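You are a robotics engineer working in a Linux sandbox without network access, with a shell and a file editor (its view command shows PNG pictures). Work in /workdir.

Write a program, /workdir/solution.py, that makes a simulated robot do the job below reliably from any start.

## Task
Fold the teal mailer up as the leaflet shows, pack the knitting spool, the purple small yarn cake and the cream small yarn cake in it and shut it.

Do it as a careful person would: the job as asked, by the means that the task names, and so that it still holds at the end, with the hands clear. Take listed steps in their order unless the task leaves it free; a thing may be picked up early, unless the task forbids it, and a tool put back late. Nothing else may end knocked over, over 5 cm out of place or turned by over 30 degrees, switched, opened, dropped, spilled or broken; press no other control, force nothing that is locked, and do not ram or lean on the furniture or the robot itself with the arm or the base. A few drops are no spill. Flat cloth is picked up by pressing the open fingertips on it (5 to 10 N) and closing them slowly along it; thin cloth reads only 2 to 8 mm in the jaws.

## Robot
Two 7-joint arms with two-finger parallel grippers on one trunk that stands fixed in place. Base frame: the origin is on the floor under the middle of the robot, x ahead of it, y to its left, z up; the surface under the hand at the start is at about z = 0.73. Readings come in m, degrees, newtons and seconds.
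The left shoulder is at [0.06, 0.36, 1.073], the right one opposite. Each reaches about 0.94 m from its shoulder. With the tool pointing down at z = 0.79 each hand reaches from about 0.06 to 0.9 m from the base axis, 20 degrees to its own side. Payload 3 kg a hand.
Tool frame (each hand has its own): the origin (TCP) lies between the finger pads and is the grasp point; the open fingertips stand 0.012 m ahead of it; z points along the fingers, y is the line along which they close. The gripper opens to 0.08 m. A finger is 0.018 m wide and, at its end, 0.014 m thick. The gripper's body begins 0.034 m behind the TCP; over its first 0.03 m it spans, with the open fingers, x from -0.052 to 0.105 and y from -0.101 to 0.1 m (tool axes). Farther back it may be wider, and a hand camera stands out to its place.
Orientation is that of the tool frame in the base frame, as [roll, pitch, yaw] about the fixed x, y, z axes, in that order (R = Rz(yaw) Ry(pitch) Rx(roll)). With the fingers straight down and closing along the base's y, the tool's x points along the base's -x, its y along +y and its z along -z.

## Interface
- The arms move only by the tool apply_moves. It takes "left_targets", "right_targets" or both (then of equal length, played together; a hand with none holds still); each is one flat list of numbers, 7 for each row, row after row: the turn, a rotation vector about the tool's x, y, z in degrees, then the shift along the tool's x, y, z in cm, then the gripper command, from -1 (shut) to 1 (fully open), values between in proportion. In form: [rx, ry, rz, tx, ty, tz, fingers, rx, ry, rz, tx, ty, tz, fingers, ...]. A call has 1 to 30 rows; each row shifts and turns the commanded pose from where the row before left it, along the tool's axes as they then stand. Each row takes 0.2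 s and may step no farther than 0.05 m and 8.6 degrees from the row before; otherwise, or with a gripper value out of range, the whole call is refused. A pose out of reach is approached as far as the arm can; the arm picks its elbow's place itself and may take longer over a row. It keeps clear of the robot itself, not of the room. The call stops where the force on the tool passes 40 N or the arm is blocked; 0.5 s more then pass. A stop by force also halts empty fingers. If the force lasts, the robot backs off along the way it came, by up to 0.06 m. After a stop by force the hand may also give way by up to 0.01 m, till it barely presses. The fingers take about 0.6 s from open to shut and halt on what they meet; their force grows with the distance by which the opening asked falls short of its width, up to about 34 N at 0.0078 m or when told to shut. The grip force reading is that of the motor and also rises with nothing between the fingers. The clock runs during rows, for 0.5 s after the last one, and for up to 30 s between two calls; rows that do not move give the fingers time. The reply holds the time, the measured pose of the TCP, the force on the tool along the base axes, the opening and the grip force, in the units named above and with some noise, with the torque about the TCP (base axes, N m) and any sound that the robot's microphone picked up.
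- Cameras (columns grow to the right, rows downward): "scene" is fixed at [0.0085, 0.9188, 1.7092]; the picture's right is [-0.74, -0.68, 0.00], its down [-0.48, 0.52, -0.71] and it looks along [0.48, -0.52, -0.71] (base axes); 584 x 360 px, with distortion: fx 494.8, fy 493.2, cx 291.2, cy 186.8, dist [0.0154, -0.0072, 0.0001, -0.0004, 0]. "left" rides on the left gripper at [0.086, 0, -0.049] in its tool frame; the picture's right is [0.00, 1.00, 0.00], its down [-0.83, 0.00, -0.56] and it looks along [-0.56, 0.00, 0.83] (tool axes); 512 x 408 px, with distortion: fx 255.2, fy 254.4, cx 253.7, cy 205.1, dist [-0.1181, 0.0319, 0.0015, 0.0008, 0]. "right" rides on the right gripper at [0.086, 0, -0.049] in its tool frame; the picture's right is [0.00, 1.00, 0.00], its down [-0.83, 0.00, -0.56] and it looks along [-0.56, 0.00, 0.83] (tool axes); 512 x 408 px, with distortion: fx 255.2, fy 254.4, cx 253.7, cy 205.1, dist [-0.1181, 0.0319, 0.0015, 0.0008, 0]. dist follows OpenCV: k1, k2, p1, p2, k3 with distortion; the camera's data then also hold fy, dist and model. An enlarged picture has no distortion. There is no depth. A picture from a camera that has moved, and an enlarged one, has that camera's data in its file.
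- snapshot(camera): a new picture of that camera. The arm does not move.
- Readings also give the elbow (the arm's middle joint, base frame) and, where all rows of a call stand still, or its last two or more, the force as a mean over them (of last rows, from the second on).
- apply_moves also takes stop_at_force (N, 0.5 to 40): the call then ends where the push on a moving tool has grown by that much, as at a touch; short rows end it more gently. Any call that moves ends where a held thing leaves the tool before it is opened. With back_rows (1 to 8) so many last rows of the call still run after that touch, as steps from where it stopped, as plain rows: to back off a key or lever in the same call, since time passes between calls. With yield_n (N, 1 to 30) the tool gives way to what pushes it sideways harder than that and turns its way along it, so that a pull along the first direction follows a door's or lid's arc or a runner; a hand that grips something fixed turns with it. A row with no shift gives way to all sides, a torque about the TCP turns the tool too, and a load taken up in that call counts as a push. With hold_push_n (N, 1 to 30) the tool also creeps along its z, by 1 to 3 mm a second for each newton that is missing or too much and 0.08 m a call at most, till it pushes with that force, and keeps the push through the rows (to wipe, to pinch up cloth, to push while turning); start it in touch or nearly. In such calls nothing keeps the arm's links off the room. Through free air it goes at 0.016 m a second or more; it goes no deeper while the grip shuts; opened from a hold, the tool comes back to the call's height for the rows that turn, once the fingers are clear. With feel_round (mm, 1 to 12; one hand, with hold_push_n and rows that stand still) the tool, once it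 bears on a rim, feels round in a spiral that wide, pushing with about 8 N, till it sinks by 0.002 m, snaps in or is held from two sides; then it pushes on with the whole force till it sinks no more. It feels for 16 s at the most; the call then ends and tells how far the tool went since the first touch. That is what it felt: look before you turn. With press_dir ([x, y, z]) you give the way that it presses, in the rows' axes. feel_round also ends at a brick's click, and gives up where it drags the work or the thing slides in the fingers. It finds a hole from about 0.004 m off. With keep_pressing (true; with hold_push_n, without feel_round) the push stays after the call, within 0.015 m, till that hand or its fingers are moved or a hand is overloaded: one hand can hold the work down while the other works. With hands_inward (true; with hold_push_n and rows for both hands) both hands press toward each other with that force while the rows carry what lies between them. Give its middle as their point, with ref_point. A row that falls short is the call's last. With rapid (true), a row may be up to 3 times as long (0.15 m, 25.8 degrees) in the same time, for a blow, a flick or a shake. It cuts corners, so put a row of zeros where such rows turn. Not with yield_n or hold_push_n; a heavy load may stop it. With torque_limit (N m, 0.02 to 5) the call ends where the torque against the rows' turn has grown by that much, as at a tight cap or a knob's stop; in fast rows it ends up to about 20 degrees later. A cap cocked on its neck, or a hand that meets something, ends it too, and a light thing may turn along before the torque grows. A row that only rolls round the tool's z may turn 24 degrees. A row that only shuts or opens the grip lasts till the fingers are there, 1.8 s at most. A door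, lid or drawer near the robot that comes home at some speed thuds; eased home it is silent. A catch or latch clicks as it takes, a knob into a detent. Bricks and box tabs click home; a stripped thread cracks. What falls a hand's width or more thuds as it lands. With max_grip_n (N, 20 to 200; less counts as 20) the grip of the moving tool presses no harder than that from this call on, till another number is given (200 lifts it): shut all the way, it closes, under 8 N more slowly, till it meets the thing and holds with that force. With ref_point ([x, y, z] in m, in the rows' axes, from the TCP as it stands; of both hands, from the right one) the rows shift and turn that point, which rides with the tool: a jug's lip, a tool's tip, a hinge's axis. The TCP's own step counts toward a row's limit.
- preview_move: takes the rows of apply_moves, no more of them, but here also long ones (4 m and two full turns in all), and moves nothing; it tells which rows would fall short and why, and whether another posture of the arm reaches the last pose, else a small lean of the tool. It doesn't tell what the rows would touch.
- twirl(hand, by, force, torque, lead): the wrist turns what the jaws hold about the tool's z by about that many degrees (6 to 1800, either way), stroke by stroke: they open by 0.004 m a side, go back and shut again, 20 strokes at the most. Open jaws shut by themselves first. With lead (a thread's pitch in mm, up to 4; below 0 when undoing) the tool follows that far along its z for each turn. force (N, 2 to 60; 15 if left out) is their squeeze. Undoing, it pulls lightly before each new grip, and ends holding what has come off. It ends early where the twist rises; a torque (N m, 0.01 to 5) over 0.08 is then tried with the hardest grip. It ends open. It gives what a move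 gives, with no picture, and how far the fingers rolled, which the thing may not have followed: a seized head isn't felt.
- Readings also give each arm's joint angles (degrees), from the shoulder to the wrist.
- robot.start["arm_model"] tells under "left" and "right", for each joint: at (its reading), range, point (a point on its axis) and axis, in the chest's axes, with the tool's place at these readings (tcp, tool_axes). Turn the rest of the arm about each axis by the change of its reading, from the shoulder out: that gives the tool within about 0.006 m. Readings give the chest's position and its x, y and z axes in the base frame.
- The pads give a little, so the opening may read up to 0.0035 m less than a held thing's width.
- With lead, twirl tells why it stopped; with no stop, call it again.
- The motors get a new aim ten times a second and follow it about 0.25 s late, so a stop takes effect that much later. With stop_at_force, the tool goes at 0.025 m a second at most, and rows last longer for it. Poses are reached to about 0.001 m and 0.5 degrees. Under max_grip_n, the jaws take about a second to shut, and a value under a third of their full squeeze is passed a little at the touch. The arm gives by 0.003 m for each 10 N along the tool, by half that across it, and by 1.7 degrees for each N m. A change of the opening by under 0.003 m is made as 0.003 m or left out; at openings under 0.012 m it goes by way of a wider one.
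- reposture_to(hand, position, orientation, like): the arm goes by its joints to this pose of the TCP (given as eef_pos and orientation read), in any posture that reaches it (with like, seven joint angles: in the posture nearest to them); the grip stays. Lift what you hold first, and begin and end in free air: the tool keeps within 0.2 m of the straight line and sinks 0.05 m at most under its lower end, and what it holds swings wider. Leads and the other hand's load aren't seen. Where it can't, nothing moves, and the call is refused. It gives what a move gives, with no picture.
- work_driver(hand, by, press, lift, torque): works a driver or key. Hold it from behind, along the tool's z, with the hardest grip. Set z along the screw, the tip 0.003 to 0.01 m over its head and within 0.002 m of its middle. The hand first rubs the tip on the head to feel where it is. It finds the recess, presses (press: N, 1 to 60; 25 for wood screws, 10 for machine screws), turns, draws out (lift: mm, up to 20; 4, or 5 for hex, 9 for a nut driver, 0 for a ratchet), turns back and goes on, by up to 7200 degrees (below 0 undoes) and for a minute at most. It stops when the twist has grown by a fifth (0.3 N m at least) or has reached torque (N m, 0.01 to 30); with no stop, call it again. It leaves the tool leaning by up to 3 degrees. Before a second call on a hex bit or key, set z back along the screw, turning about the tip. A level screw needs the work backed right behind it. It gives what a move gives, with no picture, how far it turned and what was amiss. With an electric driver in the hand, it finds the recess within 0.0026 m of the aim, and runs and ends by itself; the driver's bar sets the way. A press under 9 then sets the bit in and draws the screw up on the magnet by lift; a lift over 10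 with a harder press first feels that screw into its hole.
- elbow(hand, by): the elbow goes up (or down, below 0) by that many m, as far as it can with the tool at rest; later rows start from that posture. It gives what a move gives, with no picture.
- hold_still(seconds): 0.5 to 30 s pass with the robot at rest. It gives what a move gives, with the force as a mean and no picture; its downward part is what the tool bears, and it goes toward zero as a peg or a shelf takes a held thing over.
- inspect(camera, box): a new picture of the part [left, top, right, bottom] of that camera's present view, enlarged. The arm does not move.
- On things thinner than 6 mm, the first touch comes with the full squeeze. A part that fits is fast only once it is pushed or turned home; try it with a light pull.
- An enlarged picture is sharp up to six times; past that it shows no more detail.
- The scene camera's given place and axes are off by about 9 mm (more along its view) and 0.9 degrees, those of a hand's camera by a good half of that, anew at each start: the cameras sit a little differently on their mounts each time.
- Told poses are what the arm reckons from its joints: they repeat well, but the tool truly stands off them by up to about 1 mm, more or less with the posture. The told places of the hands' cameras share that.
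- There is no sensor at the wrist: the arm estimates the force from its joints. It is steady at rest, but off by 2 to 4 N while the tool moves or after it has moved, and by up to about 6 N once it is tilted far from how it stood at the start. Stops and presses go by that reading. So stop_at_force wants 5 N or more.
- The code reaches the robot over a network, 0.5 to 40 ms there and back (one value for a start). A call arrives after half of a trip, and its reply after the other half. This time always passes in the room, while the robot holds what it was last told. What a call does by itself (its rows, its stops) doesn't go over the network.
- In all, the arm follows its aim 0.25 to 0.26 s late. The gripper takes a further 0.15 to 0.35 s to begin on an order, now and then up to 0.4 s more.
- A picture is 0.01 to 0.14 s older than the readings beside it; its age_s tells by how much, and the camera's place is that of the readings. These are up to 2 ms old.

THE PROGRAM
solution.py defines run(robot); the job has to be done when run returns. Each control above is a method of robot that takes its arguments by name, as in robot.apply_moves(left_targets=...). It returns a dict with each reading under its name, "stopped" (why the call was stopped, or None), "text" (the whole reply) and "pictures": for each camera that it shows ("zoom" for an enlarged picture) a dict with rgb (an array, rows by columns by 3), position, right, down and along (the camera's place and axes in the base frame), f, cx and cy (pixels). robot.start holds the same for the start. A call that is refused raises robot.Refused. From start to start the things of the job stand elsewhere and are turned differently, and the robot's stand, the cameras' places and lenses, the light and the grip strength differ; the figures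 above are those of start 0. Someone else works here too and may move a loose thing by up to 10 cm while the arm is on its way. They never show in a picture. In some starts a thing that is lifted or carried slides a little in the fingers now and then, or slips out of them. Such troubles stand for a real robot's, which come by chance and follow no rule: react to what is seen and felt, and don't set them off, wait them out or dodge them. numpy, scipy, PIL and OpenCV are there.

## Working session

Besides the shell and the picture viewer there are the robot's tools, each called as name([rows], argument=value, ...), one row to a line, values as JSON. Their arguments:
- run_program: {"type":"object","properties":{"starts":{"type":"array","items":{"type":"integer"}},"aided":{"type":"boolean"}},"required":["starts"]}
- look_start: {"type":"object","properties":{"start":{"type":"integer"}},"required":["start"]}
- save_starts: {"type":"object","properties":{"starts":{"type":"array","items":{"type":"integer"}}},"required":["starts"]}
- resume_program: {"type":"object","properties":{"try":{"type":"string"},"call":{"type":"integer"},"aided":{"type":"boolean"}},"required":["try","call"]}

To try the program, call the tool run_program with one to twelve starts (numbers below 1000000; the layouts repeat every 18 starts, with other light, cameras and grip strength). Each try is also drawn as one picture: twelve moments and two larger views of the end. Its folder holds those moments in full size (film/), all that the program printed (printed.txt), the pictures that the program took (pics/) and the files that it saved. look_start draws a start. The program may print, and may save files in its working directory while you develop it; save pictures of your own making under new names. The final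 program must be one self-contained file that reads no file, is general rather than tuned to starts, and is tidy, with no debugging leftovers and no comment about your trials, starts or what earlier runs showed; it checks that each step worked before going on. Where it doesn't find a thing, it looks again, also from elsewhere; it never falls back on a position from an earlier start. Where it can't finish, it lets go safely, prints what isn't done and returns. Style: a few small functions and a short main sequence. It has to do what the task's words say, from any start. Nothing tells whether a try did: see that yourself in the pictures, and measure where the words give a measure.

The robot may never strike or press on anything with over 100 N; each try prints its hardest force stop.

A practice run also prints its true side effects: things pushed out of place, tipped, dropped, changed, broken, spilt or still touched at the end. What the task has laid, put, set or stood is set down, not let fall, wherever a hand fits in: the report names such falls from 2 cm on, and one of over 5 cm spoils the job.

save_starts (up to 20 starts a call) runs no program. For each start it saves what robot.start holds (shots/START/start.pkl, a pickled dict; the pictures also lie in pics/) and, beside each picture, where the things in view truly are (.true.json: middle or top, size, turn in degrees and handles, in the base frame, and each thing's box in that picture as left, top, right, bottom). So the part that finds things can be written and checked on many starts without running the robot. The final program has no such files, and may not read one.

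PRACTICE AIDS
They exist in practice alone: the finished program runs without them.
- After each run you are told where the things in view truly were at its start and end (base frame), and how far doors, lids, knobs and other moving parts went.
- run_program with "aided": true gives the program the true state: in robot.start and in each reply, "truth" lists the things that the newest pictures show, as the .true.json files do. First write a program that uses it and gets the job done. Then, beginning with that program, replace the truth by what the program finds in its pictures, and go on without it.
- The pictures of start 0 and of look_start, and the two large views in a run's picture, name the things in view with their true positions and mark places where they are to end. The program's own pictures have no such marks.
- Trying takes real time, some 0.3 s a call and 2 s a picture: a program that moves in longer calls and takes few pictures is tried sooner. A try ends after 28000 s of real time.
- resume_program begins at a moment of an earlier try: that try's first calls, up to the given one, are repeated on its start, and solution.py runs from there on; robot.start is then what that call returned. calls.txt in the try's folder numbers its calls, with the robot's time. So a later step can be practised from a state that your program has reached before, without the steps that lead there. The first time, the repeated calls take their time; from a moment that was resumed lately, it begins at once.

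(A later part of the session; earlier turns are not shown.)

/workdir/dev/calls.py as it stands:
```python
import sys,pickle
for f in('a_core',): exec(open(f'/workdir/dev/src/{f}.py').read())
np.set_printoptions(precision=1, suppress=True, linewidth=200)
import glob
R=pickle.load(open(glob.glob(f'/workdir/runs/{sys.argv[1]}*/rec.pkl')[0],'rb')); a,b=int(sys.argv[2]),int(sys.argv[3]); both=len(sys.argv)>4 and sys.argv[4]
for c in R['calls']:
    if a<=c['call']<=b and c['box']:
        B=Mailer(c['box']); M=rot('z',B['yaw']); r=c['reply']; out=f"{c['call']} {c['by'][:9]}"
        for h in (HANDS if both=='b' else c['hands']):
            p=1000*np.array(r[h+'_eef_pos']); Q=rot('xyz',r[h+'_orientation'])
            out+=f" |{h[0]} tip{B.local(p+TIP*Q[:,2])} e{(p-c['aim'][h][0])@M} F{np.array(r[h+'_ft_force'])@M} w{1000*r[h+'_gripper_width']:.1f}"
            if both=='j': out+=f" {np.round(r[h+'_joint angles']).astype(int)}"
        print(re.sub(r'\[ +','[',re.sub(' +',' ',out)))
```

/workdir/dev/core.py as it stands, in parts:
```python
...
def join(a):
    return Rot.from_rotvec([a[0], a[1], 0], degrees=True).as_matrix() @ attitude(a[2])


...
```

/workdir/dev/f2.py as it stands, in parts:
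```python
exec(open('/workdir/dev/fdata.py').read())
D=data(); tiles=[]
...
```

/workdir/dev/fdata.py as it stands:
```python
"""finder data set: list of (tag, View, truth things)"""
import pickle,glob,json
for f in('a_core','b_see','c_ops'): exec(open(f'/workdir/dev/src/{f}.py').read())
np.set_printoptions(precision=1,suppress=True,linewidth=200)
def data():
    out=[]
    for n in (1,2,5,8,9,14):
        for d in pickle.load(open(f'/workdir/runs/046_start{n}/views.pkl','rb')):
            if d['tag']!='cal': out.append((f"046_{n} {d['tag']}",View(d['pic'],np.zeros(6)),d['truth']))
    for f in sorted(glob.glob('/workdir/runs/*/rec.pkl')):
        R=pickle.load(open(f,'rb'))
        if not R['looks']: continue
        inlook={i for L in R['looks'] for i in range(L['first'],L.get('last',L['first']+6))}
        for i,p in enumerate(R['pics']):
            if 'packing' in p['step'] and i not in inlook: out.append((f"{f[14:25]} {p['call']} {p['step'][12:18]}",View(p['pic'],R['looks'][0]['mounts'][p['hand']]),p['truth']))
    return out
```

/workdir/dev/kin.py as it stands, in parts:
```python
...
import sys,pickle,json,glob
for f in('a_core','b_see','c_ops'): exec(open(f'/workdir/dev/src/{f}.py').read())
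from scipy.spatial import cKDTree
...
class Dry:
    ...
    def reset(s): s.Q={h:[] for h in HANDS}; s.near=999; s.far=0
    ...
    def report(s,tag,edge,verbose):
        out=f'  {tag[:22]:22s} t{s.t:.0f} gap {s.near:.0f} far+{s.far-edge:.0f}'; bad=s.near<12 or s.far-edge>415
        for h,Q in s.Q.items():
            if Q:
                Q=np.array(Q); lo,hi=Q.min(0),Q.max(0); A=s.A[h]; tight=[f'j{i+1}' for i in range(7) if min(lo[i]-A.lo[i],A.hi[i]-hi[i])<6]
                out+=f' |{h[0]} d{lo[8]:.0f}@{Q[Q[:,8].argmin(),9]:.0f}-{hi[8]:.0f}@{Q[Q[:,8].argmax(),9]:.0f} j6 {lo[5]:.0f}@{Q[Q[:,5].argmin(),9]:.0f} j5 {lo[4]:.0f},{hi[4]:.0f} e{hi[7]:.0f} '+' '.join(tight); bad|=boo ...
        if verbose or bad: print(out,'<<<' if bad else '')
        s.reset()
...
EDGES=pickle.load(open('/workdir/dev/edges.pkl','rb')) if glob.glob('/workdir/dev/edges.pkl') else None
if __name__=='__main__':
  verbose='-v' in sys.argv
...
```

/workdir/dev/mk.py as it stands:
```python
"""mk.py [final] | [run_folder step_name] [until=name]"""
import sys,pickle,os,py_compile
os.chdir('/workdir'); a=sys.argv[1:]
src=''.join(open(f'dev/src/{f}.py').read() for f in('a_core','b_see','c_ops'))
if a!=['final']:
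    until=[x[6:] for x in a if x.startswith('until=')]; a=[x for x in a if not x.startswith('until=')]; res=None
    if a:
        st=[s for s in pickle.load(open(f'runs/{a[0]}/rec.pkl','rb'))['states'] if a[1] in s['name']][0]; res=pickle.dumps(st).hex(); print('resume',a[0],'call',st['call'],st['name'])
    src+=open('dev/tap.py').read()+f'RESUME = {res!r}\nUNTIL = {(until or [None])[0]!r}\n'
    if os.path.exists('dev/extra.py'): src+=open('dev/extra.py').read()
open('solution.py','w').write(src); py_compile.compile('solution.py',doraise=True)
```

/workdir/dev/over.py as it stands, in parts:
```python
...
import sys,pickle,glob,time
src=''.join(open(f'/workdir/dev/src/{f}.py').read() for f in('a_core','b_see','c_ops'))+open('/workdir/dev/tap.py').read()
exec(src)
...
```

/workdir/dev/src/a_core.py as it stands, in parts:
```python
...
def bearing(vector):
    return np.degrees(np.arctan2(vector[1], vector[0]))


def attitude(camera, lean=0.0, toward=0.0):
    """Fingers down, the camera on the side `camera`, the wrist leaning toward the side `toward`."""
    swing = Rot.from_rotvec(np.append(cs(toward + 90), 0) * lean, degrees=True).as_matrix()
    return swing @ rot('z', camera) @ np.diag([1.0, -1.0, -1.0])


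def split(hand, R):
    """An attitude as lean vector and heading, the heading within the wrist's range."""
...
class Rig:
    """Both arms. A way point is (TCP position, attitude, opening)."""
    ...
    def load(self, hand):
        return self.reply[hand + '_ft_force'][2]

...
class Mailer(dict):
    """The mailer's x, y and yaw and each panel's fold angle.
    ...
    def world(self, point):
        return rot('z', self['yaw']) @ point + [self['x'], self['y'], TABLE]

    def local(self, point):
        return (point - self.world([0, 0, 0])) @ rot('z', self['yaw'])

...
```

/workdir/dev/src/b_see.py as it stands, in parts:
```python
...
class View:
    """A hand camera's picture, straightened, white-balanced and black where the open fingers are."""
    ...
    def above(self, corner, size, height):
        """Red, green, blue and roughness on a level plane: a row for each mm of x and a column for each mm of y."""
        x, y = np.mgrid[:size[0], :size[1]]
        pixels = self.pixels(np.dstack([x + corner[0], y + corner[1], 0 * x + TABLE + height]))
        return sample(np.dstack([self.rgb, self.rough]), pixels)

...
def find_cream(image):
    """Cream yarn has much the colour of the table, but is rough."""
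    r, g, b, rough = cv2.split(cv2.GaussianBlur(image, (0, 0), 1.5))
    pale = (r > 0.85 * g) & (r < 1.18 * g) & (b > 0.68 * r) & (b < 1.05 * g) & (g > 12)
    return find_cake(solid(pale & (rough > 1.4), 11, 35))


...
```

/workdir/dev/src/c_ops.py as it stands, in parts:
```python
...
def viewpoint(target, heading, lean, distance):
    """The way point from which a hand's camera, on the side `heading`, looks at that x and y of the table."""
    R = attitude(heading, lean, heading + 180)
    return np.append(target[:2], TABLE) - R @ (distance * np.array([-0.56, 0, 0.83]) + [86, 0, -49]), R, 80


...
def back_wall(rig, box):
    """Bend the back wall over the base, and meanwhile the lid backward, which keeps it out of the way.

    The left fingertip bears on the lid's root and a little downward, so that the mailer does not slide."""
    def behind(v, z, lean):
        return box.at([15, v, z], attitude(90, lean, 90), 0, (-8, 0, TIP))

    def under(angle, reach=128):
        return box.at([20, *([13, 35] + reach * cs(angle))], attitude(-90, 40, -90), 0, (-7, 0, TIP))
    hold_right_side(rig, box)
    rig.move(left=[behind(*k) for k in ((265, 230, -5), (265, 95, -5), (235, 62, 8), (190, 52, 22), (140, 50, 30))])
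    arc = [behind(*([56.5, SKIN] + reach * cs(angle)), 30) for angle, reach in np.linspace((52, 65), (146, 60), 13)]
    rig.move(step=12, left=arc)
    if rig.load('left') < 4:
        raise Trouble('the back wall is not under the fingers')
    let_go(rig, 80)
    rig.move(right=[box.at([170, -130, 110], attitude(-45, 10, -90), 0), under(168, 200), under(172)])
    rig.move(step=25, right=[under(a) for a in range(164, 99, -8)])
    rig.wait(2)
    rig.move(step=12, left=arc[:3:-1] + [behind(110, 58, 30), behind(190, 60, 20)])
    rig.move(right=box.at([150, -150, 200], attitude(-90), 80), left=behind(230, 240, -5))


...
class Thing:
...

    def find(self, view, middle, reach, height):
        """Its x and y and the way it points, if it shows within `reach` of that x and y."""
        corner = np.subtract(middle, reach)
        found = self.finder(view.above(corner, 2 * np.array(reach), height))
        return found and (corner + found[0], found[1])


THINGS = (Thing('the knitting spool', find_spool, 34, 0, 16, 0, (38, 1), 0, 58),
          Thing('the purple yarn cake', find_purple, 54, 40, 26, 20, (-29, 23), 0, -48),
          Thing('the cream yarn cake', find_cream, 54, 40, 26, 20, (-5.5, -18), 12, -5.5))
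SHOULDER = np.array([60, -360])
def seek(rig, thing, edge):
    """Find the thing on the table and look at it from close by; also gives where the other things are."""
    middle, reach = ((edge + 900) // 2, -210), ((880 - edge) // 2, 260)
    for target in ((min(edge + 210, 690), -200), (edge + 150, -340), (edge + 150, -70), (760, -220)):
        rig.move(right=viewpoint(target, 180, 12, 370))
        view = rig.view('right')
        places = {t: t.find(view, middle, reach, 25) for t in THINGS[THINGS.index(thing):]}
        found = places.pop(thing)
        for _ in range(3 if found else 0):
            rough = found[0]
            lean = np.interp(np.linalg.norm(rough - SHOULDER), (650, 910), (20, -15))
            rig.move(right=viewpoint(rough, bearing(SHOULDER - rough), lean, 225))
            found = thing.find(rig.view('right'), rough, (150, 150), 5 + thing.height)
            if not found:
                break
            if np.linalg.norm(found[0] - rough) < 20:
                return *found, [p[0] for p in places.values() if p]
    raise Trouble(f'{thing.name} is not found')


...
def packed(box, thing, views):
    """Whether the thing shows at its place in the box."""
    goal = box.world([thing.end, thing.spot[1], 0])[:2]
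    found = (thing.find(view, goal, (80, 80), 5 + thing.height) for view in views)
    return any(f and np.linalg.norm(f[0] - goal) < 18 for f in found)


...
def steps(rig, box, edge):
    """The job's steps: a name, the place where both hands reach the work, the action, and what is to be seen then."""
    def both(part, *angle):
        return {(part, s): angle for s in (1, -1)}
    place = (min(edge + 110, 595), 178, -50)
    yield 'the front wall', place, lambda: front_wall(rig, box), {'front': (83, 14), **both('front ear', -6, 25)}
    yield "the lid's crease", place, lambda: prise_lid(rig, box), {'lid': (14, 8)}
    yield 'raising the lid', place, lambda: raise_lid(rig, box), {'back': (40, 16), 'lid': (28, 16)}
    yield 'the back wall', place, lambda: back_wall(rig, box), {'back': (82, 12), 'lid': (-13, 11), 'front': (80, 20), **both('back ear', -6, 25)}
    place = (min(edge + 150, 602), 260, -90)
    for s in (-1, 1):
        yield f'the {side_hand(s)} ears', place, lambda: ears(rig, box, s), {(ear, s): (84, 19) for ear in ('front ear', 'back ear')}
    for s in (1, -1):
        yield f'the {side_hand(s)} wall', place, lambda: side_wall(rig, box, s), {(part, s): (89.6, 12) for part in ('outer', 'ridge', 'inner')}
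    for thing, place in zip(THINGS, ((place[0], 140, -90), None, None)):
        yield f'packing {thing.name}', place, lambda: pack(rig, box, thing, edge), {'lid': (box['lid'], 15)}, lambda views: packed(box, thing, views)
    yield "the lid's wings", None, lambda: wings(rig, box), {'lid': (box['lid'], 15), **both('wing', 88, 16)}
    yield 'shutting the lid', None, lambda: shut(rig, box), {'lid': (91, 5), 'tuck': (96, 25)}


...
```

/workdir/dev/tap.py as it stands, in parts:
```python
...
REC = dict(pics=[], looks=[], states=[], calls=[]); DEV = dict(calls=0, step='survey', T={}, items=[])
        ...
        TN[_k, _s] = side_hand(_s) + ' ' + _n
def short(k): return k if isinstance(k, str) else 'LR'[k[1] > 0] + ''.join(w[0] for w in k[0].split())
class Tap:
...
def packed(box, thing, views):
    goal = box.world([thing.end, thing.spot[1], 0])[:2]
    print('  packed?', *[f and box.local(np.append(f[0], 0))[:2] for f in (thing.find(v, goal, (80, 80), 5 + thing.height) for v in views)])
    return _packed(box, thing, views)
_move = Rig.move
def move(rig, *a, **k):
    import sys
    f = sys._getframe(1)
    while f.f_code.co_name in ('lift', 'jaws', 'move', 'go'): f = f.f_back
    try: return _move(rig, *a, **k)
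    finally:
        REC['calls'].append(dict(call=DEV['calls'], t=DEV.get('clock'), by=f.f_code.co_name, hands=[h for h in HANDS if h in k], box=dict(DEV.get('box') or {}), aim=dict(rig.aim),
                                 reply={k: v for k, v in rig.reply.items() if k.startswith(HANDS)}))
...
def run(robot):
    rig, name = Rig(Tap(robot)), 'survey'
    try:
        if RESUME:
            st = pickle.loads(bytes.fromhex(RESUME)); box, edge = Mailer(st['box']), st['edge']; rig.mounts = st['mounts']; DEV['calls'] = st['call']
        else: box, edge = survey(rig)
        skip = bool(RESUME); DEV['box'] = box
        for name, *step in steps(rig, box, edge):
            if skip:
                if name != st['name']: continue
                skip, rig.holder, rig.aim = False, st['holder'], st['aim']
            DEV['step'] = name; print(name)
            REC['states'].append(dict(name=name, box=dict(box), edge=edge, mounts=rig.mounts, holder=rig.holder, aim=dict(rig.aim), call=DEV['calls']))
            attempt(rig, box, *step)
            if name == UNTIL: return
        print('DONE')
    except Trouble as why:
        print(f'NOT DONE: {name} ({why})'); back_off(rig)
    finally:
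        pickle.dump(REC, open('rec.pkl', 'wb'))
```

View /workdir/v/a.png

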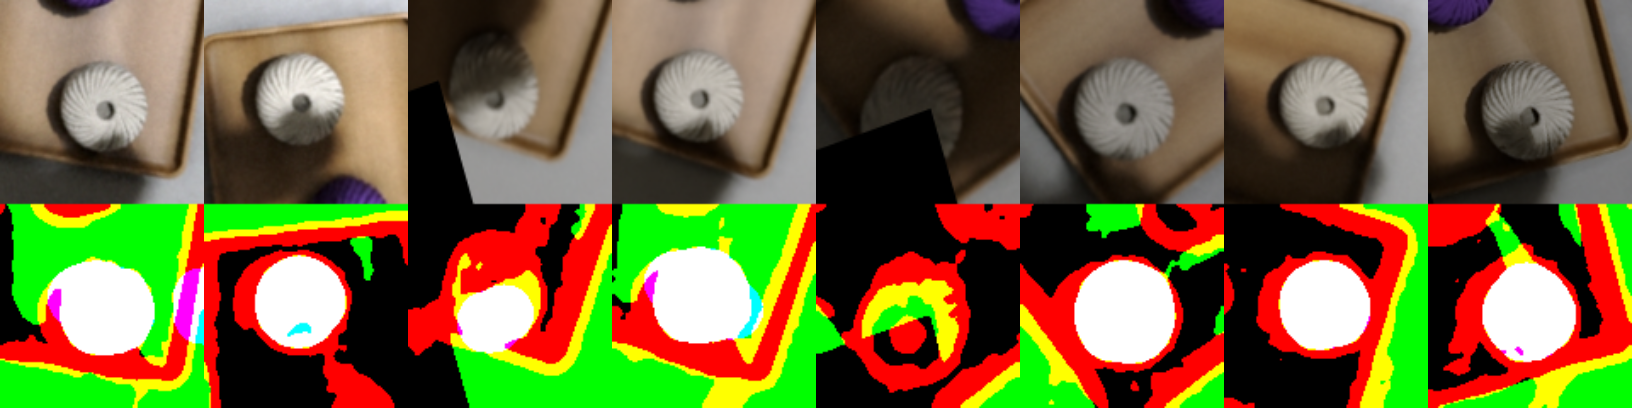

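```bash
cd /workdir && python - <<'E'
p='dev/src/b_see.py'; s=open(p).read()
s=s.replace("pale = (r > 0.85 * g) & (r < 1.18 * g) & (b > 0.68 * r)","pale = (r > 0.8 * g) & (r < 1.25 * g) & (b > 0.62 * r)")
open(p,'w').write(s)
p='dev/src/c_ops.py'; s=open(p).read()
a=s.index("    def find(self, view, middle, reach, height):"); b=s.index("THINGS = (")
s=s[:a]+'''    def find(self, view, low, high):
        """Its x and y and the way it points, if it shows between those two corners."""
        found = self.finder(view.above(low, np.int32(high - low), self.height + 5))
        return found and (low + found[0], found[1])


'''+s[b:]
a=s.index("    middle, reach = ((edge + 900) // 2, -210)"); b=s.index("            if not found:\n                break")
s=s[:a]+'''    low, high = np.array([edge + 5, -470]), np.array([880, 40])
    for *target, turn in ((min(edge + 210, 690), -200, 0), (edge + 150, -340, 40), (edge + 150, -70, -40), (760, -220, 25)):
        rig.move(right=viewpoint(target, 180, 12, 370))
        view = rig.view('right')
        places = {t: t.find(view, low, high) for t in THINGS[THINGS.index(thing):]}
        found = places.pop(thing)
        for _ in range(3 if found else 0):
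            rough = found[0]
            lean = np.interp(np.linalg.norm(rough - SHOULDER), (650, 910), (20, -15))
            rig.move(right=viewpoint(rough, bearing(SHOULDER - rough) + turn, lean, 225 if rough[1] < -40 else 300))
            found = thing.find(rig.view('right'), np.maximum(rough - 140, low), np.minimum(rough + 140, high))
'''+s[b:]
s=s.replace("thing.find(view, goal, (80, 80), 5 + thing.height)","thing.find(view, goal - 80, goal + 80)")
s=s.replace("range(164, 99, -8)","range(164, 103, -10)")
s=s.replace("(place[0], 140, -90)","(place[0], 185, -90)")
s=s.replace("{(ear, s): (84, 19) for ear","{(ear, s): (90, 25) for ear").replace("(89.6, 12) for part","(89.6, 18) for part")
open(p,'w').write(s)
p='dev/tap.py'; s=open(p).read()
s=s.replace("thing.find(v, goal, (80, 80), 5 + thing.height)","thing.find(v, goal - 80, goal + 80)")
open(p,'w').write(s)
E
python dev/kin.py 2 6 17| grep -v "back wall.*j5 <<<"; python - <<'E'
exec(open('/workdir/dev/fdata.py').read())
R=pickle.load(open('runs/057_start0/rec.pkl','rb'))
for L in R['looks'][13:]:
    P=R['pics'][L['last']-2:L['last']]; views=[View(p['pic'],L['mounts'][p['hand']]) for p in P]; box=Mailer(L['after'])
    for t in THINGS:
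        goal=box.world([t.end,t.spot[1],0])[:2]; print(t.name[4:10],*[f and box.local(np.append(f[0],0))[:2] for f in (t.find(v,goal-80,goal+80) for v in views)],end=' | ')
    print()
E
```

```text
start 2 edge 532 [661. 242. -68.]
  shutting the lid       t523 gap 121 far+232 |l d368@490-661@454 j6 -33@488 j5 -63,46 e34 j6 |r d540@484-602@69 j6 50@484 j5 2,10 e0  <<<
start 6 edge 382 [ 561.  161. -106.]
start 17 edge 482 [609. 220. -81.]
  the back wall          t157 gap 24 far+376 |l d461@69-675@208 j6 49@69 j5 -18,8 e0  |r d390@214-695@62 j6 -33@214 j5 -2,69 e13 j6 <<<
  shutting the lid       t513 gap 121 far+282 |l d368@490-661@454 j6 -33@488 j5 -64,46 e32 j6 |r d540@484-602@69 j6 50@484 j5 2,10 e0  <<<
knitti [57.  2.] [47.5  1. ] | purple None None | cream  None None | 
knitti [57.5  3. ] [47.5  2.5] | purple [-46.  21.] [-50.  23.] | cream  None None | 
knitti [61.2  2.2] [48.5  2.5] | purple [-46.  20.] [-49.  23.] | cream  [ -4.5 -19. ] [-15.5 -13. ] | 
knitti [61.5  0.3] [48.6  1.8] | purple [-45.2  19.8] [-50.1  22.1] | cream  None [ -9.6 -18.7] | 
knitti None None | purple None [-57.5  27.3] | cream  [ -6.9 -28.7] [ -5.6 -16.6] | 
knitti None [58.5 11.3] | purple None [-53.1  26.3] | cream  None [ -7.  -16.7] | 
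```

```bash
cd /workdir && cat > dev/kin2.py <<'E'
import sys
src=open('/workdir/dev/kin.py').read().split("if __name__")[0]
src=src.replace("for f in('a_core','b_see','c_ops'): exec(open(f'/workdir/dev/src/{f}.py').read())","")
def load(subs=()):
    g={}
    for f in('a_core','b_see','c_ops'):
        s=open(f'/workdir/dev/src/{f}.py').read()
        for a,b in subs: s=s.replace(a,b)
        exec(s,g)
    exec(src,g); return g
def trial(g,place,state,fn,tag,edge=432):
    start=g['pickle'].load(open('/workdir/shots/0/start.pkl','rb')); r=g['Dry'](start); rig=g['Rig'](r); box=g['Mailer'].fromkeys(g['PANELS'],0.); box.update(zip(g['PLACE'],place)); box.update(state)
    g['look'](rig,box); r.reset(); fn(g,rig,box); g['let_go'](rig); g['look'](rig,box); r.report(tag,edge,True)
E
python - <<'E'
exec(open('/workdir/dev/kin2.py').read())
for subs,name in (((),'now'),((("attitude(-90, 40, -90), 0, (-7","attitude(-60, 40, -60), 0, (-7"),),'-60'),((("attitude(-90, 40, -90), 0, (-7","attitude(-90, 42, -55), 0, (-7"),),'-90/-55')):
    g=load(subs)
    for x in (492,542,595): trial(g,(x,178,-50),{'front':84,'back':33,'lid':30},lambda g,r,b:g['back_wall'](r,b),f'{name} {x}')
g=load(); st={'front':90,'back':90,'lid':-6}
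for y,yaw in ((140,-90),(170,-75),(185,-70),(185,-60)):
    for x in (532,602):
        trial(g,(x,y,yaw),st,lambda g,r,b:g['wings'](r,b),f'wings {x} {y} {yaw}'); trial(g,(x,y,yaw),st,lambda g,r,b:g['shut'](r,b),f'shut {x} {y} {yaw}')
E
```

```text
  now 492                t37 gap 24 far+326 |l d366@69-576@208 j6 37@208 j5 -22,4 e0  |r d405@214-611@62 j6 -3@214 j5 4,161 e0 j5 <<<
  now 542                t37 gap 24 far+376 |l d413@69-625@208 j6 43@208 j5 -21,4 e0  |r d435@214-652@62 j6 -6@214 j5 4,159 e0 j5 <<<
  now 595                t37 gap 24 far+429 |l d464@69-678@208 j6 49@69 j5 -18,7 e0  |r d464@214-698@62 j6 -6@214 j5 3,154 e0  <<<
  -60 492                t37 gap 24 far+326 |l d366@69-576@208 j6 37@208 j5 -22,4 e0  |r d412@214-611@62 j6 7@214 j5 4,140 e0  
  -60 542                t37 gap 24 far+376 |l d413@69-625@208 j6 43@208 j5 -21,4 e0  |r d440@214-652@62 j6 7@214 j5 4,132 e0  
  -60 595                t37 gap 24 far+429 |l d464@69-678@208 j6 49@69 j5 -18,7 e0  |r d471@214-698@62 j6 7@214 j5 1,123 e0  <<<
  -90/-55 492            t37 gap 24 far+326 |l d366@69-576@208 j6 37@208 j5 -22,4 e0  |r d399@214-611@62 j6 12@214 j5 4,135 e0  
  -90/-55 542            t37 gap 24 far+376 |l d413@69-625@208 j6 43@208 j5 -21,4 e0  |r d427@214-652@62 j6 14@214 j5 2,127 e0  
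  -90/-55 595            t37 gap 24 far+429 |l d464@69-678@208 j6 49@69 j5 -18,7 e0  |r d460@214-698@62 j6 15@214 j5 1,118 e0  <<<
  wings 532 140 -90      t31 gap 104 far+252 |l d402@458-518@460 j6 44@458 j5 4,119 e0  |r d479@459-556@462 j6 28@458 j5 3,155 e0  
  shut 532 140 -90       t47 gap 120 far+228 |l d385@490-551@454 j6 5@488 j5 -138,10 e0  |r d461@484-521@69 j6 46@484 j5 2,11 e0  
  wings 602 140 -90      t31 gap 104 far+322 |l d467@458-581@460 j6 38@458 j5 4,113 e0  |r d534@459-608@462 j6 23@458 j5 4,144 e0  
  shut 602 140 -90       t47 gap 120 far+298 |l d447@490-615@454 j6 -4@488 j5 -139,3 e0  |r d521@484-578@69 j6 50@484 j5 2,11 e0  
  wings 532 170 -75      t31 gap 104 far+307 |l d361@458-454@460 j6 41@69 j5 4,137 e0  |r d535@69-623@461 j6 26@458 j5 3,126 e0  
  shut 532 170 -75       t47 gap 87 far+230 |l d387@488-531@454 j6 13@488 j5 -121,13 e0  |r d478@484-543@69 j6 46@484 j5 2,10 e0  
  wings 602 170 -75      t31 gap 104 far+377 |l d428@458-513@461 j6 39@458 j5 4,134 e0  |r d593@69-681@461 j6 24@458 j5 4,112 e0  
  shut 602 170 -75       t47 gap 87 far+300 |l d443@490-596@454 j6 12@488 j5 -121,4 e0  |r d536@484-598@69 j6 50@484 j5 2,10 e0  
  wings 532 185 -70      t31 gap 104 far+328 |l d348@458-434@461 j6 39@69 j5 4,142 e0  |r d551@69-653@461 j6 25@458 j5 3,116 e0  
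  shut 532 185 -70       t47 gap 71 far+228 |l d386@488-522@454 j6 15@488 j5 -116,14 e0  |r d487@484-554@69 j6 46@484 j5 2,10 e0  
  wings 602 185 -70      t31 gap 104 far+398 |l d412@459-493@461 j6 39@458 j5 4,140 e0  |r d607@69-709@461 j6 26@458 j5 4,102 e0  <<<
  shut 602 185 -70       t47 gap 71 far+298 |l d442@490-588@454 j6 15@488 j5 -116,5 e0  |r d544@484-608@69 j6 50@484 j5 2,10 e0  
  wings 532 185 -60      t31 gap 104 far+364 |l d310@459-407@69 j6 34@69 j5 4,159 e0 j5 |r d556@69-703@460 j6 29@458 j5 3,95 e0  <<<
  shut 532 185 -60       t47 gap 39 far+220 |l d393@69-511@454 j6 20@488 j5 -102,13 e0  |r d487@484-556@69 j6 46@484 j5 2,10 e0  
  wings 602 185 -60      t31 gap 104 far+434 |l d373@459-474@69 j6 36@69 j5 4,157 e0  |r d617@454-719@461 j6 58@454 j5 0,91 e90 j2 j4 <<<
  shut 602 185 -60       t47 gap 39 far+290 |l d453@488-577@454 j6 21@488 j5 -101,6 e0  |r d544@484-609@69 j6 50@484 j5 2,9 e0  
```

```bash
cd /workdir && python dev/calls.py 057 126 140 j | cut -c1-230
```

```text
126 hold_down |r tip[177.1 0.7 4.8] e[1.3 0.7 10.9] F[1. -7.9 22.9] w79.9 [8 57 30 91 -16 41 -92]
127 back_wall |l tip[15.3 146.7 45.8] e[0.3 -0.3 -0.2] F[-0.1 2.2 -0.4] w0.0 [-4 40 9 104 17 59 -148]
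128 back_wall |l tip[15.6 15.9 37.5] e[0.6 2.3 6.6] F[-5.5 3.4 19. ] w0.0 [1 31 14 124 24 46 -146]
129 let_go |r tip[177.2 1. 4.9] e[1.3 1. 7.5] F[1.8 -2.6 13.1] w79.9 [8 57 30 91 -16 41 -92]
130 let_go |r tip[175.8 -0.1 7.3] e[-0. -0.1 -0.1] F[1.8 0.2 -0.6] w79.9 [7 57 30 91 -16 41 -92]
131 let_go |r tip[175.8 -0.6 87.4] e[0. -0.6 0. ] F[2.1 1.9 -0.6] w79.9 [4 48 34 94 -14 47 -91]
132 back_wall |r tip[19.2 -119.8 48.4] e[-0.8 -0.7 0.1] F[0.2 -1.6 -2.7] w0.0 [-26 77 68 133 -141 56 89]
133 back_wall |r tip[19.9 -18.3 156.4] e[0. 0. 0.] F[1.4 -2.7 -1.8] w0.0 [-21 74 78 119 -122 54 74]
134 back_off |l tip[16.4 16.6 37.1] e[1.4 2.9 6.2] F[-3.5 3.3 3.8] w19.7 [1 31 14 124 24 46 -146]
135 back_off |l tip[14.9 43.5 81.5] e[-0.1 -0.2 -1.4] F[-1.4 -1.6 -1.5] w20.0 [-1 27 13 122 22 53 -144]
136 back_off |r tip[19.9 -18. 156. ] e[0. 0.4 -0.4] F[1.5 -1. -1.7] w20.0 [-21 74 78 119 -122 54 74]
137 back_off |r tip[20.6 -56.2 202.1] e[0.5 0.7 -0.3] F[0.2 -0.8 -1.9] w20.0 [-27 70 84 127 -117 56 75]
138 look |l tip[-120.3 105.6 246.4] e[0.3 -0.2 -0.6] F[-0.2 2.1 1.5] w79.9 [-2 -13 4 147 6 46 -82] |r tip[88.6 -72.9 246.4] e[-0.5 -0.1 -0.6] F[-0.2 1.1 0.7] w79.9 [-25 68 92 109 -69 82 4]
```

```bash
cd /workdir && sed -i 's/(place\[0\], 185, -90)/(place[0], 170, -78)/' dev/src/c_ops.py && python - <<'E'
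p='dev/tap.py'; s=open(p).read()
s=s.replace("def short(k):","_print = print; LOG = []\ndef print(*a, **k):\n    LOG.append(' '.join(map(str, a)))\n    if 'DONE' in LOG[-1]: _print(LOG[-1][:200])\ndef short(k):")
s=s.replace("        pickle.dump(REC, open('rec.pkl', 'wb'))","        pickle.dump(REC, open('rec.pkl', 'wb')); open('log.txt', 'w').write('\\n'.join(LOG) + '\\n')")
s=s.replace("_move = Rig.move","""_back_off = back_off
def back_off(rig):
    import sys
    print('    back off:', str(sys.exc_info()[1])[:90]); _back_off(rig)
_move = Rig.move""")
open(p,'w').write(s)
E
python dev/mk.py
```

```text
(no output)
```

run_program(starts=[19,20,25,28], aided=true)

```text
start 19: the program ran to its end; ended at 716 s after 447 calls; force stops 1, the hardest at 72 N; side effects: none; picture: runs/058_start19/film.png
truly, at the start (base frame, m): teal mailer middle [0.572, 0.075, 0.731], turned -30.0 degrees; knitting spool middle [0.545, -0.19, 0.751], turned -100.0 degrees; teal mailer inside top [0.574, 0.078, 0.733], turned -30.0 degrees; small yarn cake middle [0.624, -0.215, 0.753], turned 80.0 degrees; small yarn cake middle [0.711, -0.205, 0.753], turned 120.0 degrees; teal mailer left lid wing middle [0.567, 0.271, 0.731], turned to 0.0 degrees (shut 90.0, open 0.0); teal mailer lid middle [0.655, 0.219, 0.731], turned to -0.0 degrees (shut 90.0, open 0.0); teal mailer left back ear middle [0.513, 0.203, 0.731], turned to 0.0 degrees (shut 90.0, open 0.0); teal mailer back wall middle [0.614, 0.148, 0.731], turned to -0.0 degrees (shut 90.0, open 0.0); teal mailer tuck flap middle [0.694, 0.287, 0.731], turned to -0.0 degrees (shut 90.0, open 0.0); teal mailer left outer wall middle [0.467, 0.135, 0.731], turned to -0.0 degrees (shut 90.0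, open 0.0); teal mailer right lid wing middle [0.744, 0.169, 0.731], turned to 0.0 degrees (shut 90.0, open 0.0); teal mailer left wall top middle [0.44, 0.15, 0.731], turned to -0.0 degrees (shut 90.0, open 0.0); wooden tray middle [0.626, -0.203, 0.737], turned -100.0 degrees; teal mailer left inner wall middle [0.414, 0.165, 0.731], turned to -0.0 degrees (shut 90.0, open 0.0); teal mailer right back ear middle [0.712, 0.089, 0.731], turned to 0.0 degrees (shut 90.0, open 0.0)
truly, at the end (base frame, m): teal mailer middle [0.825, 0.236, 0.731], turned -77.0 degrees; knitting spool middle [0.831, 0.17, 0.75], turned -167.0 degrees; teal mailer inside top [0.828, 0.236, 0.733], turned -77.0 degrees; small yarn cake middle [0.786, 0.278, 0.752], turned 85.0 degrees; small yarn cake middle [0.801, 0.215, 0.752], turned -172.0 degrees; teal mailer tuck flap middle [0.772, 0.224, 0.862], turned to 1.9 degrees (shut 90.0, open 0.0); teal mailer left lid wing middle [0.805, 0.315, 0.802], turned to 91.2 degrees (shut 90.0, open 0.0); teal mailer left wall top middle [0.805, 0.324, 0.787], turned to 81.4 degrees (shut 90.0, open 0.0); teal mailer right lid wing middle [0.842, 0.155, 0.802], turned to 87.8 degrees (shut 90.0, open 0.0); teal mailer lid middle [0.835, 0.238, 0.818], turned to 55.0 degrees (shut 90.0, open 0.0); teal mailer right wall top middle [0.845, 0.148, 0.787], turned to 89.4 degrees (shut 90.0, open 0.0); teal mailer left outer wall middle [0.804, 0.327, 0.759], turned to 89.6 degrees (shut 90.0, open 0.0); teal mailer left inner wall middle [0.805, 0.32, 0.761], turned to 97.7 degrees (shut 90.0, open 0.0); teal mailer front wall middle [0.77, 0.223, 0.759], turned to 90.2 degrees (shut 90.0, open 0.0); teal mailer right outer wall middle [0.845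, 0.144, 0.759], turned to 89.5 degrees (shut 90.0, open 0.0); teal mailer right inner wall middle [0.844, 0.151, 0.76], turned to 89.8 degrees (shut 90.0, open 0.0)
truly, parts that move: teal mailer left lid wing turns from 90 (shut) to 0 (open) degrees: 0 at the start, 0 to 157.8 on the way, 91.2 at the end; teal mailer lid turns from 90 (shut) to 0 (open) degrees: -0 at the start, -38.5 to 88.1 on the way, 55 at the end; teal mailer left back ear turns from 90 (shut) to 0 (open) degrees: 0 at the start, -19.1 to 147 on the way, 89.5 at the end; teal mailer back wall turns from 90 (shut) to 0 (open) degrees: -0 at the start, -0.1 to 144.5 on the way, 90.3 at the end; teal mailer tuck flap turns from 90 (shut) to 0 (open) degrees: -0 at the start, -11.6 to 16.6 on the way, 1.9 at the end; teal mailer left outer wall turns from 90 (shut) to 0 (open) degrees: -0 at the start, -0 to 90.5 on the way, 89.6 at the end; teal mailer right lid wing turns from 90 (shut) to 0 (open) degrees: 0 at the start, 0 to 151.4 on the way, 87.8 at the end; teal mailer left wall top turns from 90 (shut) to 0 (open) degrees: -0 at the start, -0 to 99.1 on the way, 81.4 at the end
NOT DONE: shutting the lid (right hand out of reach, approached as far as the arm can: row 1 (row 1: the arm is stretched; short by 0.019 m and 2.0 degrees))

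start 20: the program ran to its end; ended at 923 s after 607 calls; force stops 3, the hardest at 43 N; side effects: none; picture: runs/058_start20/film.png
truly, at the start (base frame, m): teal mailer middle [0.661, 0.243, 0.731], turned -68.0 degrees; knitting spool middle [0.804, -0.107, 0.751], turned 97.0 degrees; teal mailer inside top [0.664, 0.244, 0.733], turned -68.0 degrees; small yarn cake middle [0.721, -0.106, 0.753], turned -83.0 degrees; small yarn cake middle [0.639, -0.14, 0.753], turned -43.0 degrees; teal mailer left front ear middle [0.54, 0.317, 0.731], turned to -0.0 degrees (shut 90.0, open 0.0); teal mailer left outer wall middle [0.614, 0.355, 0.731], turned to -0.0 degrees (shut 90.0, open 0.0); teal mailer front wall middle [0.583, 0.211, 0.731], turned to 0.0 degrees (shut 90.0, open 0.0); teal mailer left wall top middle [0.603, 0.383, 0.731], turned to 0.0 degrees (shut 90.0, open 0.0); teal mailer left inner wall middle [0.591, 0.411, 0.731], turned to 0.0 degrees (shut 90.0, open 0.0); teal mailer left back ear middle [0.693, 0.38, 0.731], turned to 0.0 degrees (shut 90.0, open 0.0); teal mailer back wall middle [0.739, 0.275, 0.731], turned to -0.0 degrees (shut 90.0, open 0.0); wooden tray middle [0.722, -0.118, 0.737], turned 97.0 degrees; teal mailer right front ear middle [0.628, 0.105, 0.731], turned to -0.0 degrees (shut 90.0, open 0.0); teal mailer right outer wall middle [0.707, 0.131, 0.731], turned to -0.0 degrees (shut 90.0, open 0.0); teal mailer left lid wing middle [0.777, 0.401, 0.731], turned to 0.0 degrees (shut 90.0, open 0.0)
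truly, at the end (base frame, m): teal mailer middle [0.549, 0.291, 0.731], turned -139.0 degrees; knitting spool middle [0.5, 0.251, 0.75], turned -46.0 degrees; teal mailer inside top [0.551, 0.288, 0.733], turned -139.0 degrees; small yarn cake middle [0.592, 0.315, 0.752], turned -121.0 degrees; small yarn cake middle [0.533, 0.309, 0.752], turned -93.0 degrees; teal mailer tuck flap middle [0.598, 0.235, 0.919], turned to -1.2 degrees (shut 90.0, open 0.0); teal mailer right lid wing middle [0.509, 0.191, 0.844], turned to 47.3 degrees (shut 90.0, open 0.0); teal mailer lid middle [0.591, 0.243, 0.841], turned to -7.3 degrees (shut 90.0, open 0.0); teal mailer left lid wing middle [0.636, 0.308, 0.845], turned to 103.1 degrees (shut 90.0, open 0.0); teal mailer left wall top middle [0.617, 0.35, 0.786], turned to 90.9 degrees (shut 90.0, open 0.0); teal mailer right wall top middle [0.481, 0.231, 0.787], turned to 89.2 degrees (shut 90.0, open 0.0); teal mailer front wall middle [0.512, 0.333, 0.759], turned to 90.1 degrees (shut 90.0, open 0.0); teal mailer left outer wall middle [0.619, 0.352, 0.759], turned to 89.5 degrees (shut 90.0, open 0.0); teal mailer right outer wall middle [0.478, 0.229, 0.759], turned to 89.5 degrees (shut 90.0, open 0.0); teal mailer right inner wall middle [0.484, 0.234, 0.76], turned to 90.0 degrees (shut 90.0, open 0.0); teal mailer back wall middle [0.586, 0.248, 0.759], turned to 89.9 degrees (shut 90.0, open 0.0)
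truly, parts that move: teal mailer left front ear turns from 90 (shut) to 0 (open) degrees: -0 at the start, -19.2 to 151.5 on the way, 89.5 at the end; teal mailer left outer wall turns from 90 (shut) to 0 (open) degrees: -0 at the start, -0 to 90.4 on the way, 89.5 at the end; teal mailer front wall turns from 90 (shut) to 0 (open) degrees: 0 at the start, 0 to 143.2 on the way, 90.1 at the end; teal mailer left wall top turns from 90 (shut) to 0 (open) degrees: 0 at the start, 0 to 99.1 on the way, 90.9 at the end; teal mailer left inner wall turns from 90 (shut) to 0 (open) degrees: 0 at the start, 0 to 106.2 on the way, 88.3 at the end; teal mailer left back ear turns from 90 (shut) to 0 (open) degrees: 0 at the start, -18.4 to 147 on the way, 89.5 at the end; teal mailer back wall turns from 90 (shut) to 0 (open) degrees: -0 at the start, -0.1 to 144.3 on the way, 89.9 at the end; teal mailer right front ear turns from 90 (shut) to 0 (open) degrees: -0 at the start, -19.2 to 150.8 on the way, 89.5 at the end
NOT DONE: the lid's wings (right hand out of reach, approached as far as the arm can: row 8 (row 8: joint 6 at its end (1 is at the shoulder); short by 0.011 m and 5.0 degrees))

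start 25: the program ran to its end; ended at 300 s after 269 calls; force stops 2, the hardest at 40 N; side effects: none; picture: runs/058_start25/film.png
truly, at the start (base frame, m): teal mailer middle [0.579, 0.201, 0.731], turned 40.0 degrees; knitting spool middle [0.632, -0.165, 0.751], turned 155.0 degrees; teal mailer inside top [0.576, 0.204, 0.733], turned 40.0 degrees; small yarn cake middle [0.587, -0.235, 0.753], turned -25.0 degrees; small yarn cake middle [0.572, -0.322, 0.753], turned 15.0 degrees; teal mailer back wall middle [0.524, 0.265, 0.731], turned to -0.0 degrees (shut 90.0, open 0.0); teal mailer right back ear middle [0.612, 0.338, 0.731], turned to 0.0 degrees (shut 90.0, open 0.0); teal mailer lid middle [0.471, 0.327, 0.731], turned to -0.0 degrees (shut 90.0, open 0.0); teal mailer left back ear middle [0.438, 0.189, 0.731], turned to 0.0 degrees (shut 90.0, open 0.0); teal mailer right outer wall middle [0.671, 0.279, 0.731], turned to -0.0 degrees (shut 90.0, open 0.0); teal mailer front wall middle [0.633, 0.137, 0.731], turned to 0.0 degrees (shut 90.0, open 0.0); teal mailer left outer wall middle [0.486, 0.122, 0.731], turned to -0.0 degrees (shut 90.0, open 0.0); wooden tray middle [0.598, -0.24, 0.737], turned 155.0 degrees; teal mailer right wall top middle [0.694, 0.299, 0.731], turned to 0.0 degrees (shut 90.0, open 0.0); teal mailer right lid wing middle [0.548, 0.394, 0.731], turned to 0.0 degrees (shut 90.0, open 0.0); teal mailer left wall top middle [0.463, 0.102, 0.731], turned to 0.0 degrees (shut 90.0, open 0.0)
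truly, at the end (base frame, m): teal mailer middle [0.548, 0.184, 0.731], turned -46.0 degrees; knitting spool middle [0.632, -0.165, 0.751], turned 155.0 degrees; teal mailer inside top [0.551, 0.187, 0.733], turned -46.0 degrees; small yarn cake middle [0.587, -0.235, 0.753], turned -25.0 degrees; small yarn cake middle [0.572, -0.322, 0.753], turned 15.0 degrees; teal mailer right front ear middle [0.568, 0.044, 0.732], turned to 0.0 degrees (shut 90.0, open 0.0); teal mailer left back ear middle [0.529, 0.325, 0.732], turned to 0.1 degrees (shut 90.0, open 0.0); teal mailer left lid wing middle [0.6, 0.374, 0.732], turned to 0.0 degrees (shut 90.0, open 0.0); teal mailer front wall middle [0.488, 0.127, 0.732], turned to 0.5 degrees (shut 90.0, open 0.0); teal mailer right outer wall middle [0.632, 0.097, 0.732], turned to 0.0 degrees (shut 90.0, open 0.0); teal mailer right wall top middle [0.653, 0.074, 0.732], turned to -0.0 degrees (shut 90.0, open 0.0); teal mailer left outer wall middle [0.465, 0.272, 0.732], turned to 0.0 degrees (shut 90.0, open 0.0); teal mailer left wall top middle [0.444, 0.294, 0.732], turned to 0.0 degrees (shut 90.0, open 0.0); teal mailer back wall middle [0.609, 0.242, 0.731], turned to -0.0 degrees (shut 90.0, open 0.0); teal mailer left inner wall middle [0.423, 0.316, 0.732], turned to -0.0 degrees (shut 90.0, open 0.0); teal mailer right inner wall middle [0.674, 0.052, 0.732], turned to -0.0 degrees (shut 90.0, open 0.0)
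truly, parts that move: teal mailer back wall turns from 90 (shut) to 0 (open) degrees: -0 at the start, -0 to -0 on the way, -0 at the end; teal mailer right back ear turns from 90 (shut) to 0 (open) degrees: 0 at the start, 0 to 0.2 on the way, 0.1 at the end; teal mailer lid turns from 90 (shut) to 0 (open) degrees: -0 at the start, -0 to -0 on the way, 0 at the end; teal mailer left back ear turns from 90 (shut) to 0 (open) degrees: 0 at the start, 0 to 0.1 on the way, 0.1 at the end; teal mailer right outer wall turns from 90 (shut) to 0 (open) degrees: -0 at the start, -0 to -0 on the way, 0 at the end; teal mailer front wall turns from 90 (shut) to 0 (open) degrees: 0 at the start, 0 to 1.1 on the way, 0.5 at the end; teal mailer left outer wall turns from 90 (shut) to 0 (open) degrees: -0 at the start, -0 to -0 on the way, 0 at the end; teal mailer right wall top turns from 90 (shut) to 0 (open) degrees: 0 at the start, 0 to 0 on the way, -0 at the end
NOT DONE: the front wall (stopped in row 6 (left hand): the force on the tool passed its limit at 40 N (the readings are from after the stop); the commanded pose is now the measured one)

start 28: the program ran to its end; ended at 805 s after 545 calls; force stops 0; side effects: none; picture: runs/058_start28/film.png
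truly, at the start (base frame, m): teal mailer middle [0.542, 0.079, 0.731], turned -123.0 degrees; knitting spool middle [0.618, -0.276, 0.751], turned 93.0 degrees; teal mailer inside top [0.545, 0.077, 0.733], turned -123.0 degrees; small yarn cake middle [0.536, -0.269, 0.753], turned -87.0 degrees; small yarn cake middle [0.452, -0.297, 0.753], turned -47.0 degrees; wooden tray middle [0.536, -0.281, 0.737], turned 93.0 degrees; teal mailer left outer wall middle [0.608, 0.181, 0.731], turned to -0.0 degrees (shut 90.0, open 0.0); teal mailer left front ear middle [0.535, 0.221, 0.731], turned to -0.0 degrees (shut 90.0, open 0.0); teal mailer left wall top middle [0.625, 0.207, 0.731], turned to 0.0 degrees (shut 90.0, open 0.0); teal mailer front wall middle [0.472, 0.125, 0.731], turned to 0.0 degrees (shut 90.0, open 0.0); teal mailer left back ear middle [0.674, 0.131, 0.731], turned to 0.0 degrees (shut 90.0, open 0.0); teal mailer left inner wall middle [0.641, 0.232, 0.731], turned to 0.0 degrees (shut 90.0, open 0.0); teal mailer back wall middle [0.613, 0.034, 0.731], turned to -0.0 degrees (shut 90.0, open 0.0); teal mailer right inner wall middle [0.443, -0.074, 0.731], turned to 0.0 degrees (shut 90.0, open 0.0); teal mailer left lid wing middle [0.738, 0.074, 0.731], turned to 0.0 degrees (shut 90.0, open 0.0); teal mailer right outer wall middle [0.476, -0.022, 0.731], turned to -0.0 degrees (shut 90.0, open 0.0)
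truly, at the end (base frame, m): teal mailer middle [0.604, -0.027, 0.731], turned -67.0 degrees; knitting spool middle [0.621, -0.08, 0.75], turned 22.0 degrees; teal mailer inside top [0.608, -0.026, 0.733], turned -67.0 degrees; small yarn cake middle [0.596, 0.029, 0.752], turned 174.0 degrees; small yarn cake middle [0.577, -0.021, 0.752], turned -77.0 degrees; teal mailer tuck flap middle [0.669, 0.001, 0.919], turned to -1.3 degrees (shut 90.0, open 0.0); teal mailer right lid wing middle [0.674, -0.083, 0.844], turned to 99.8 degrees (shut 90.0, open 0.0); teal mailer left lid wing middle [0.61, 0.081, 0.844], turned to 43.1 degrees (shut 90.0, open 0.0); teal mailer lid middle [0.661, -0.003, 0.841], turned to -5.8 degrees (shut 90.0, open 0.0); teal mailer right wall top middle [0.64, -0.11, 0.787], turned to 88.6 degrees (shut 90.0, open 0.0); teal mailer left wall top middle [0.568, 0.055, 0.787], turned to 83.9 degrees (shut 90.0, open 0.0); teal mailer right inner wall middle [0.638, -0.107, 0.76], turned to 90.7 degrees (shut 90.0, open 0.0); teal mailer right outer wall middle [0.641, -0.113, 0.759], turned to 89.5 degrees (shut 90.0, open 0.0); teal mailer front wall middle [0.552, -0.05, 0.759], turned to 90.0 degrees (shut 90.0, open 0.0); teal mailer left outer wall middle [0.567, 0.059, 0.759], turned to 89.5 degrees (shut 90.0, open 0.0); teal mailer left inner wall middle [0.57, 0.052, 0.76], turned to 95.3 degrees (shut 90.0, open 0.0)
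truly, parts that move: teal mailer left outer wall turns from 90 (shut) to 0 (open) degrees: -0 at the start, -0 to 90.5 on the way, 89.5 at the end; teal mailer left front ear turns from 90 (shut) to 0 (open) degrees: -0 at the start, -21.9 to 151.7 on the way, 89.5 at the end; teal mailer left wall top turns from 90 (shut) to 0 (open) degrees: 0 at the start, 0 to 98.3 on the way, 83.9 at the end; teal mailer front wall turns from 90 (shut) to 0 (open) degrees: 0 at the start, 0 to 144.2 on the way, 90 at the end; teal mailer left back ear turns from 90 (shut) to 0 (open) degrees: 0 at the start, -19.5 to 146.1 on the way, 89.5 at the end; teal mailer left inner wall turns from 90 (shut) to 0 (open) degrees: 0 at the start, 0 to 109.9 on the way, 95.3 at the end; teal mailer back wall turns from 90 (shut) to 0 (open) degrees: -0 at the start, -0.1 to 144.6 on the way, 90 at the end; teal mailer right inner wall turns from 90 (shut) to 0 (open) degrees: 0 at the start, 0 to 111.7 on the way, 90.7 at the end
NOT DONE: the lid's wings (it did not stay as it should)
```

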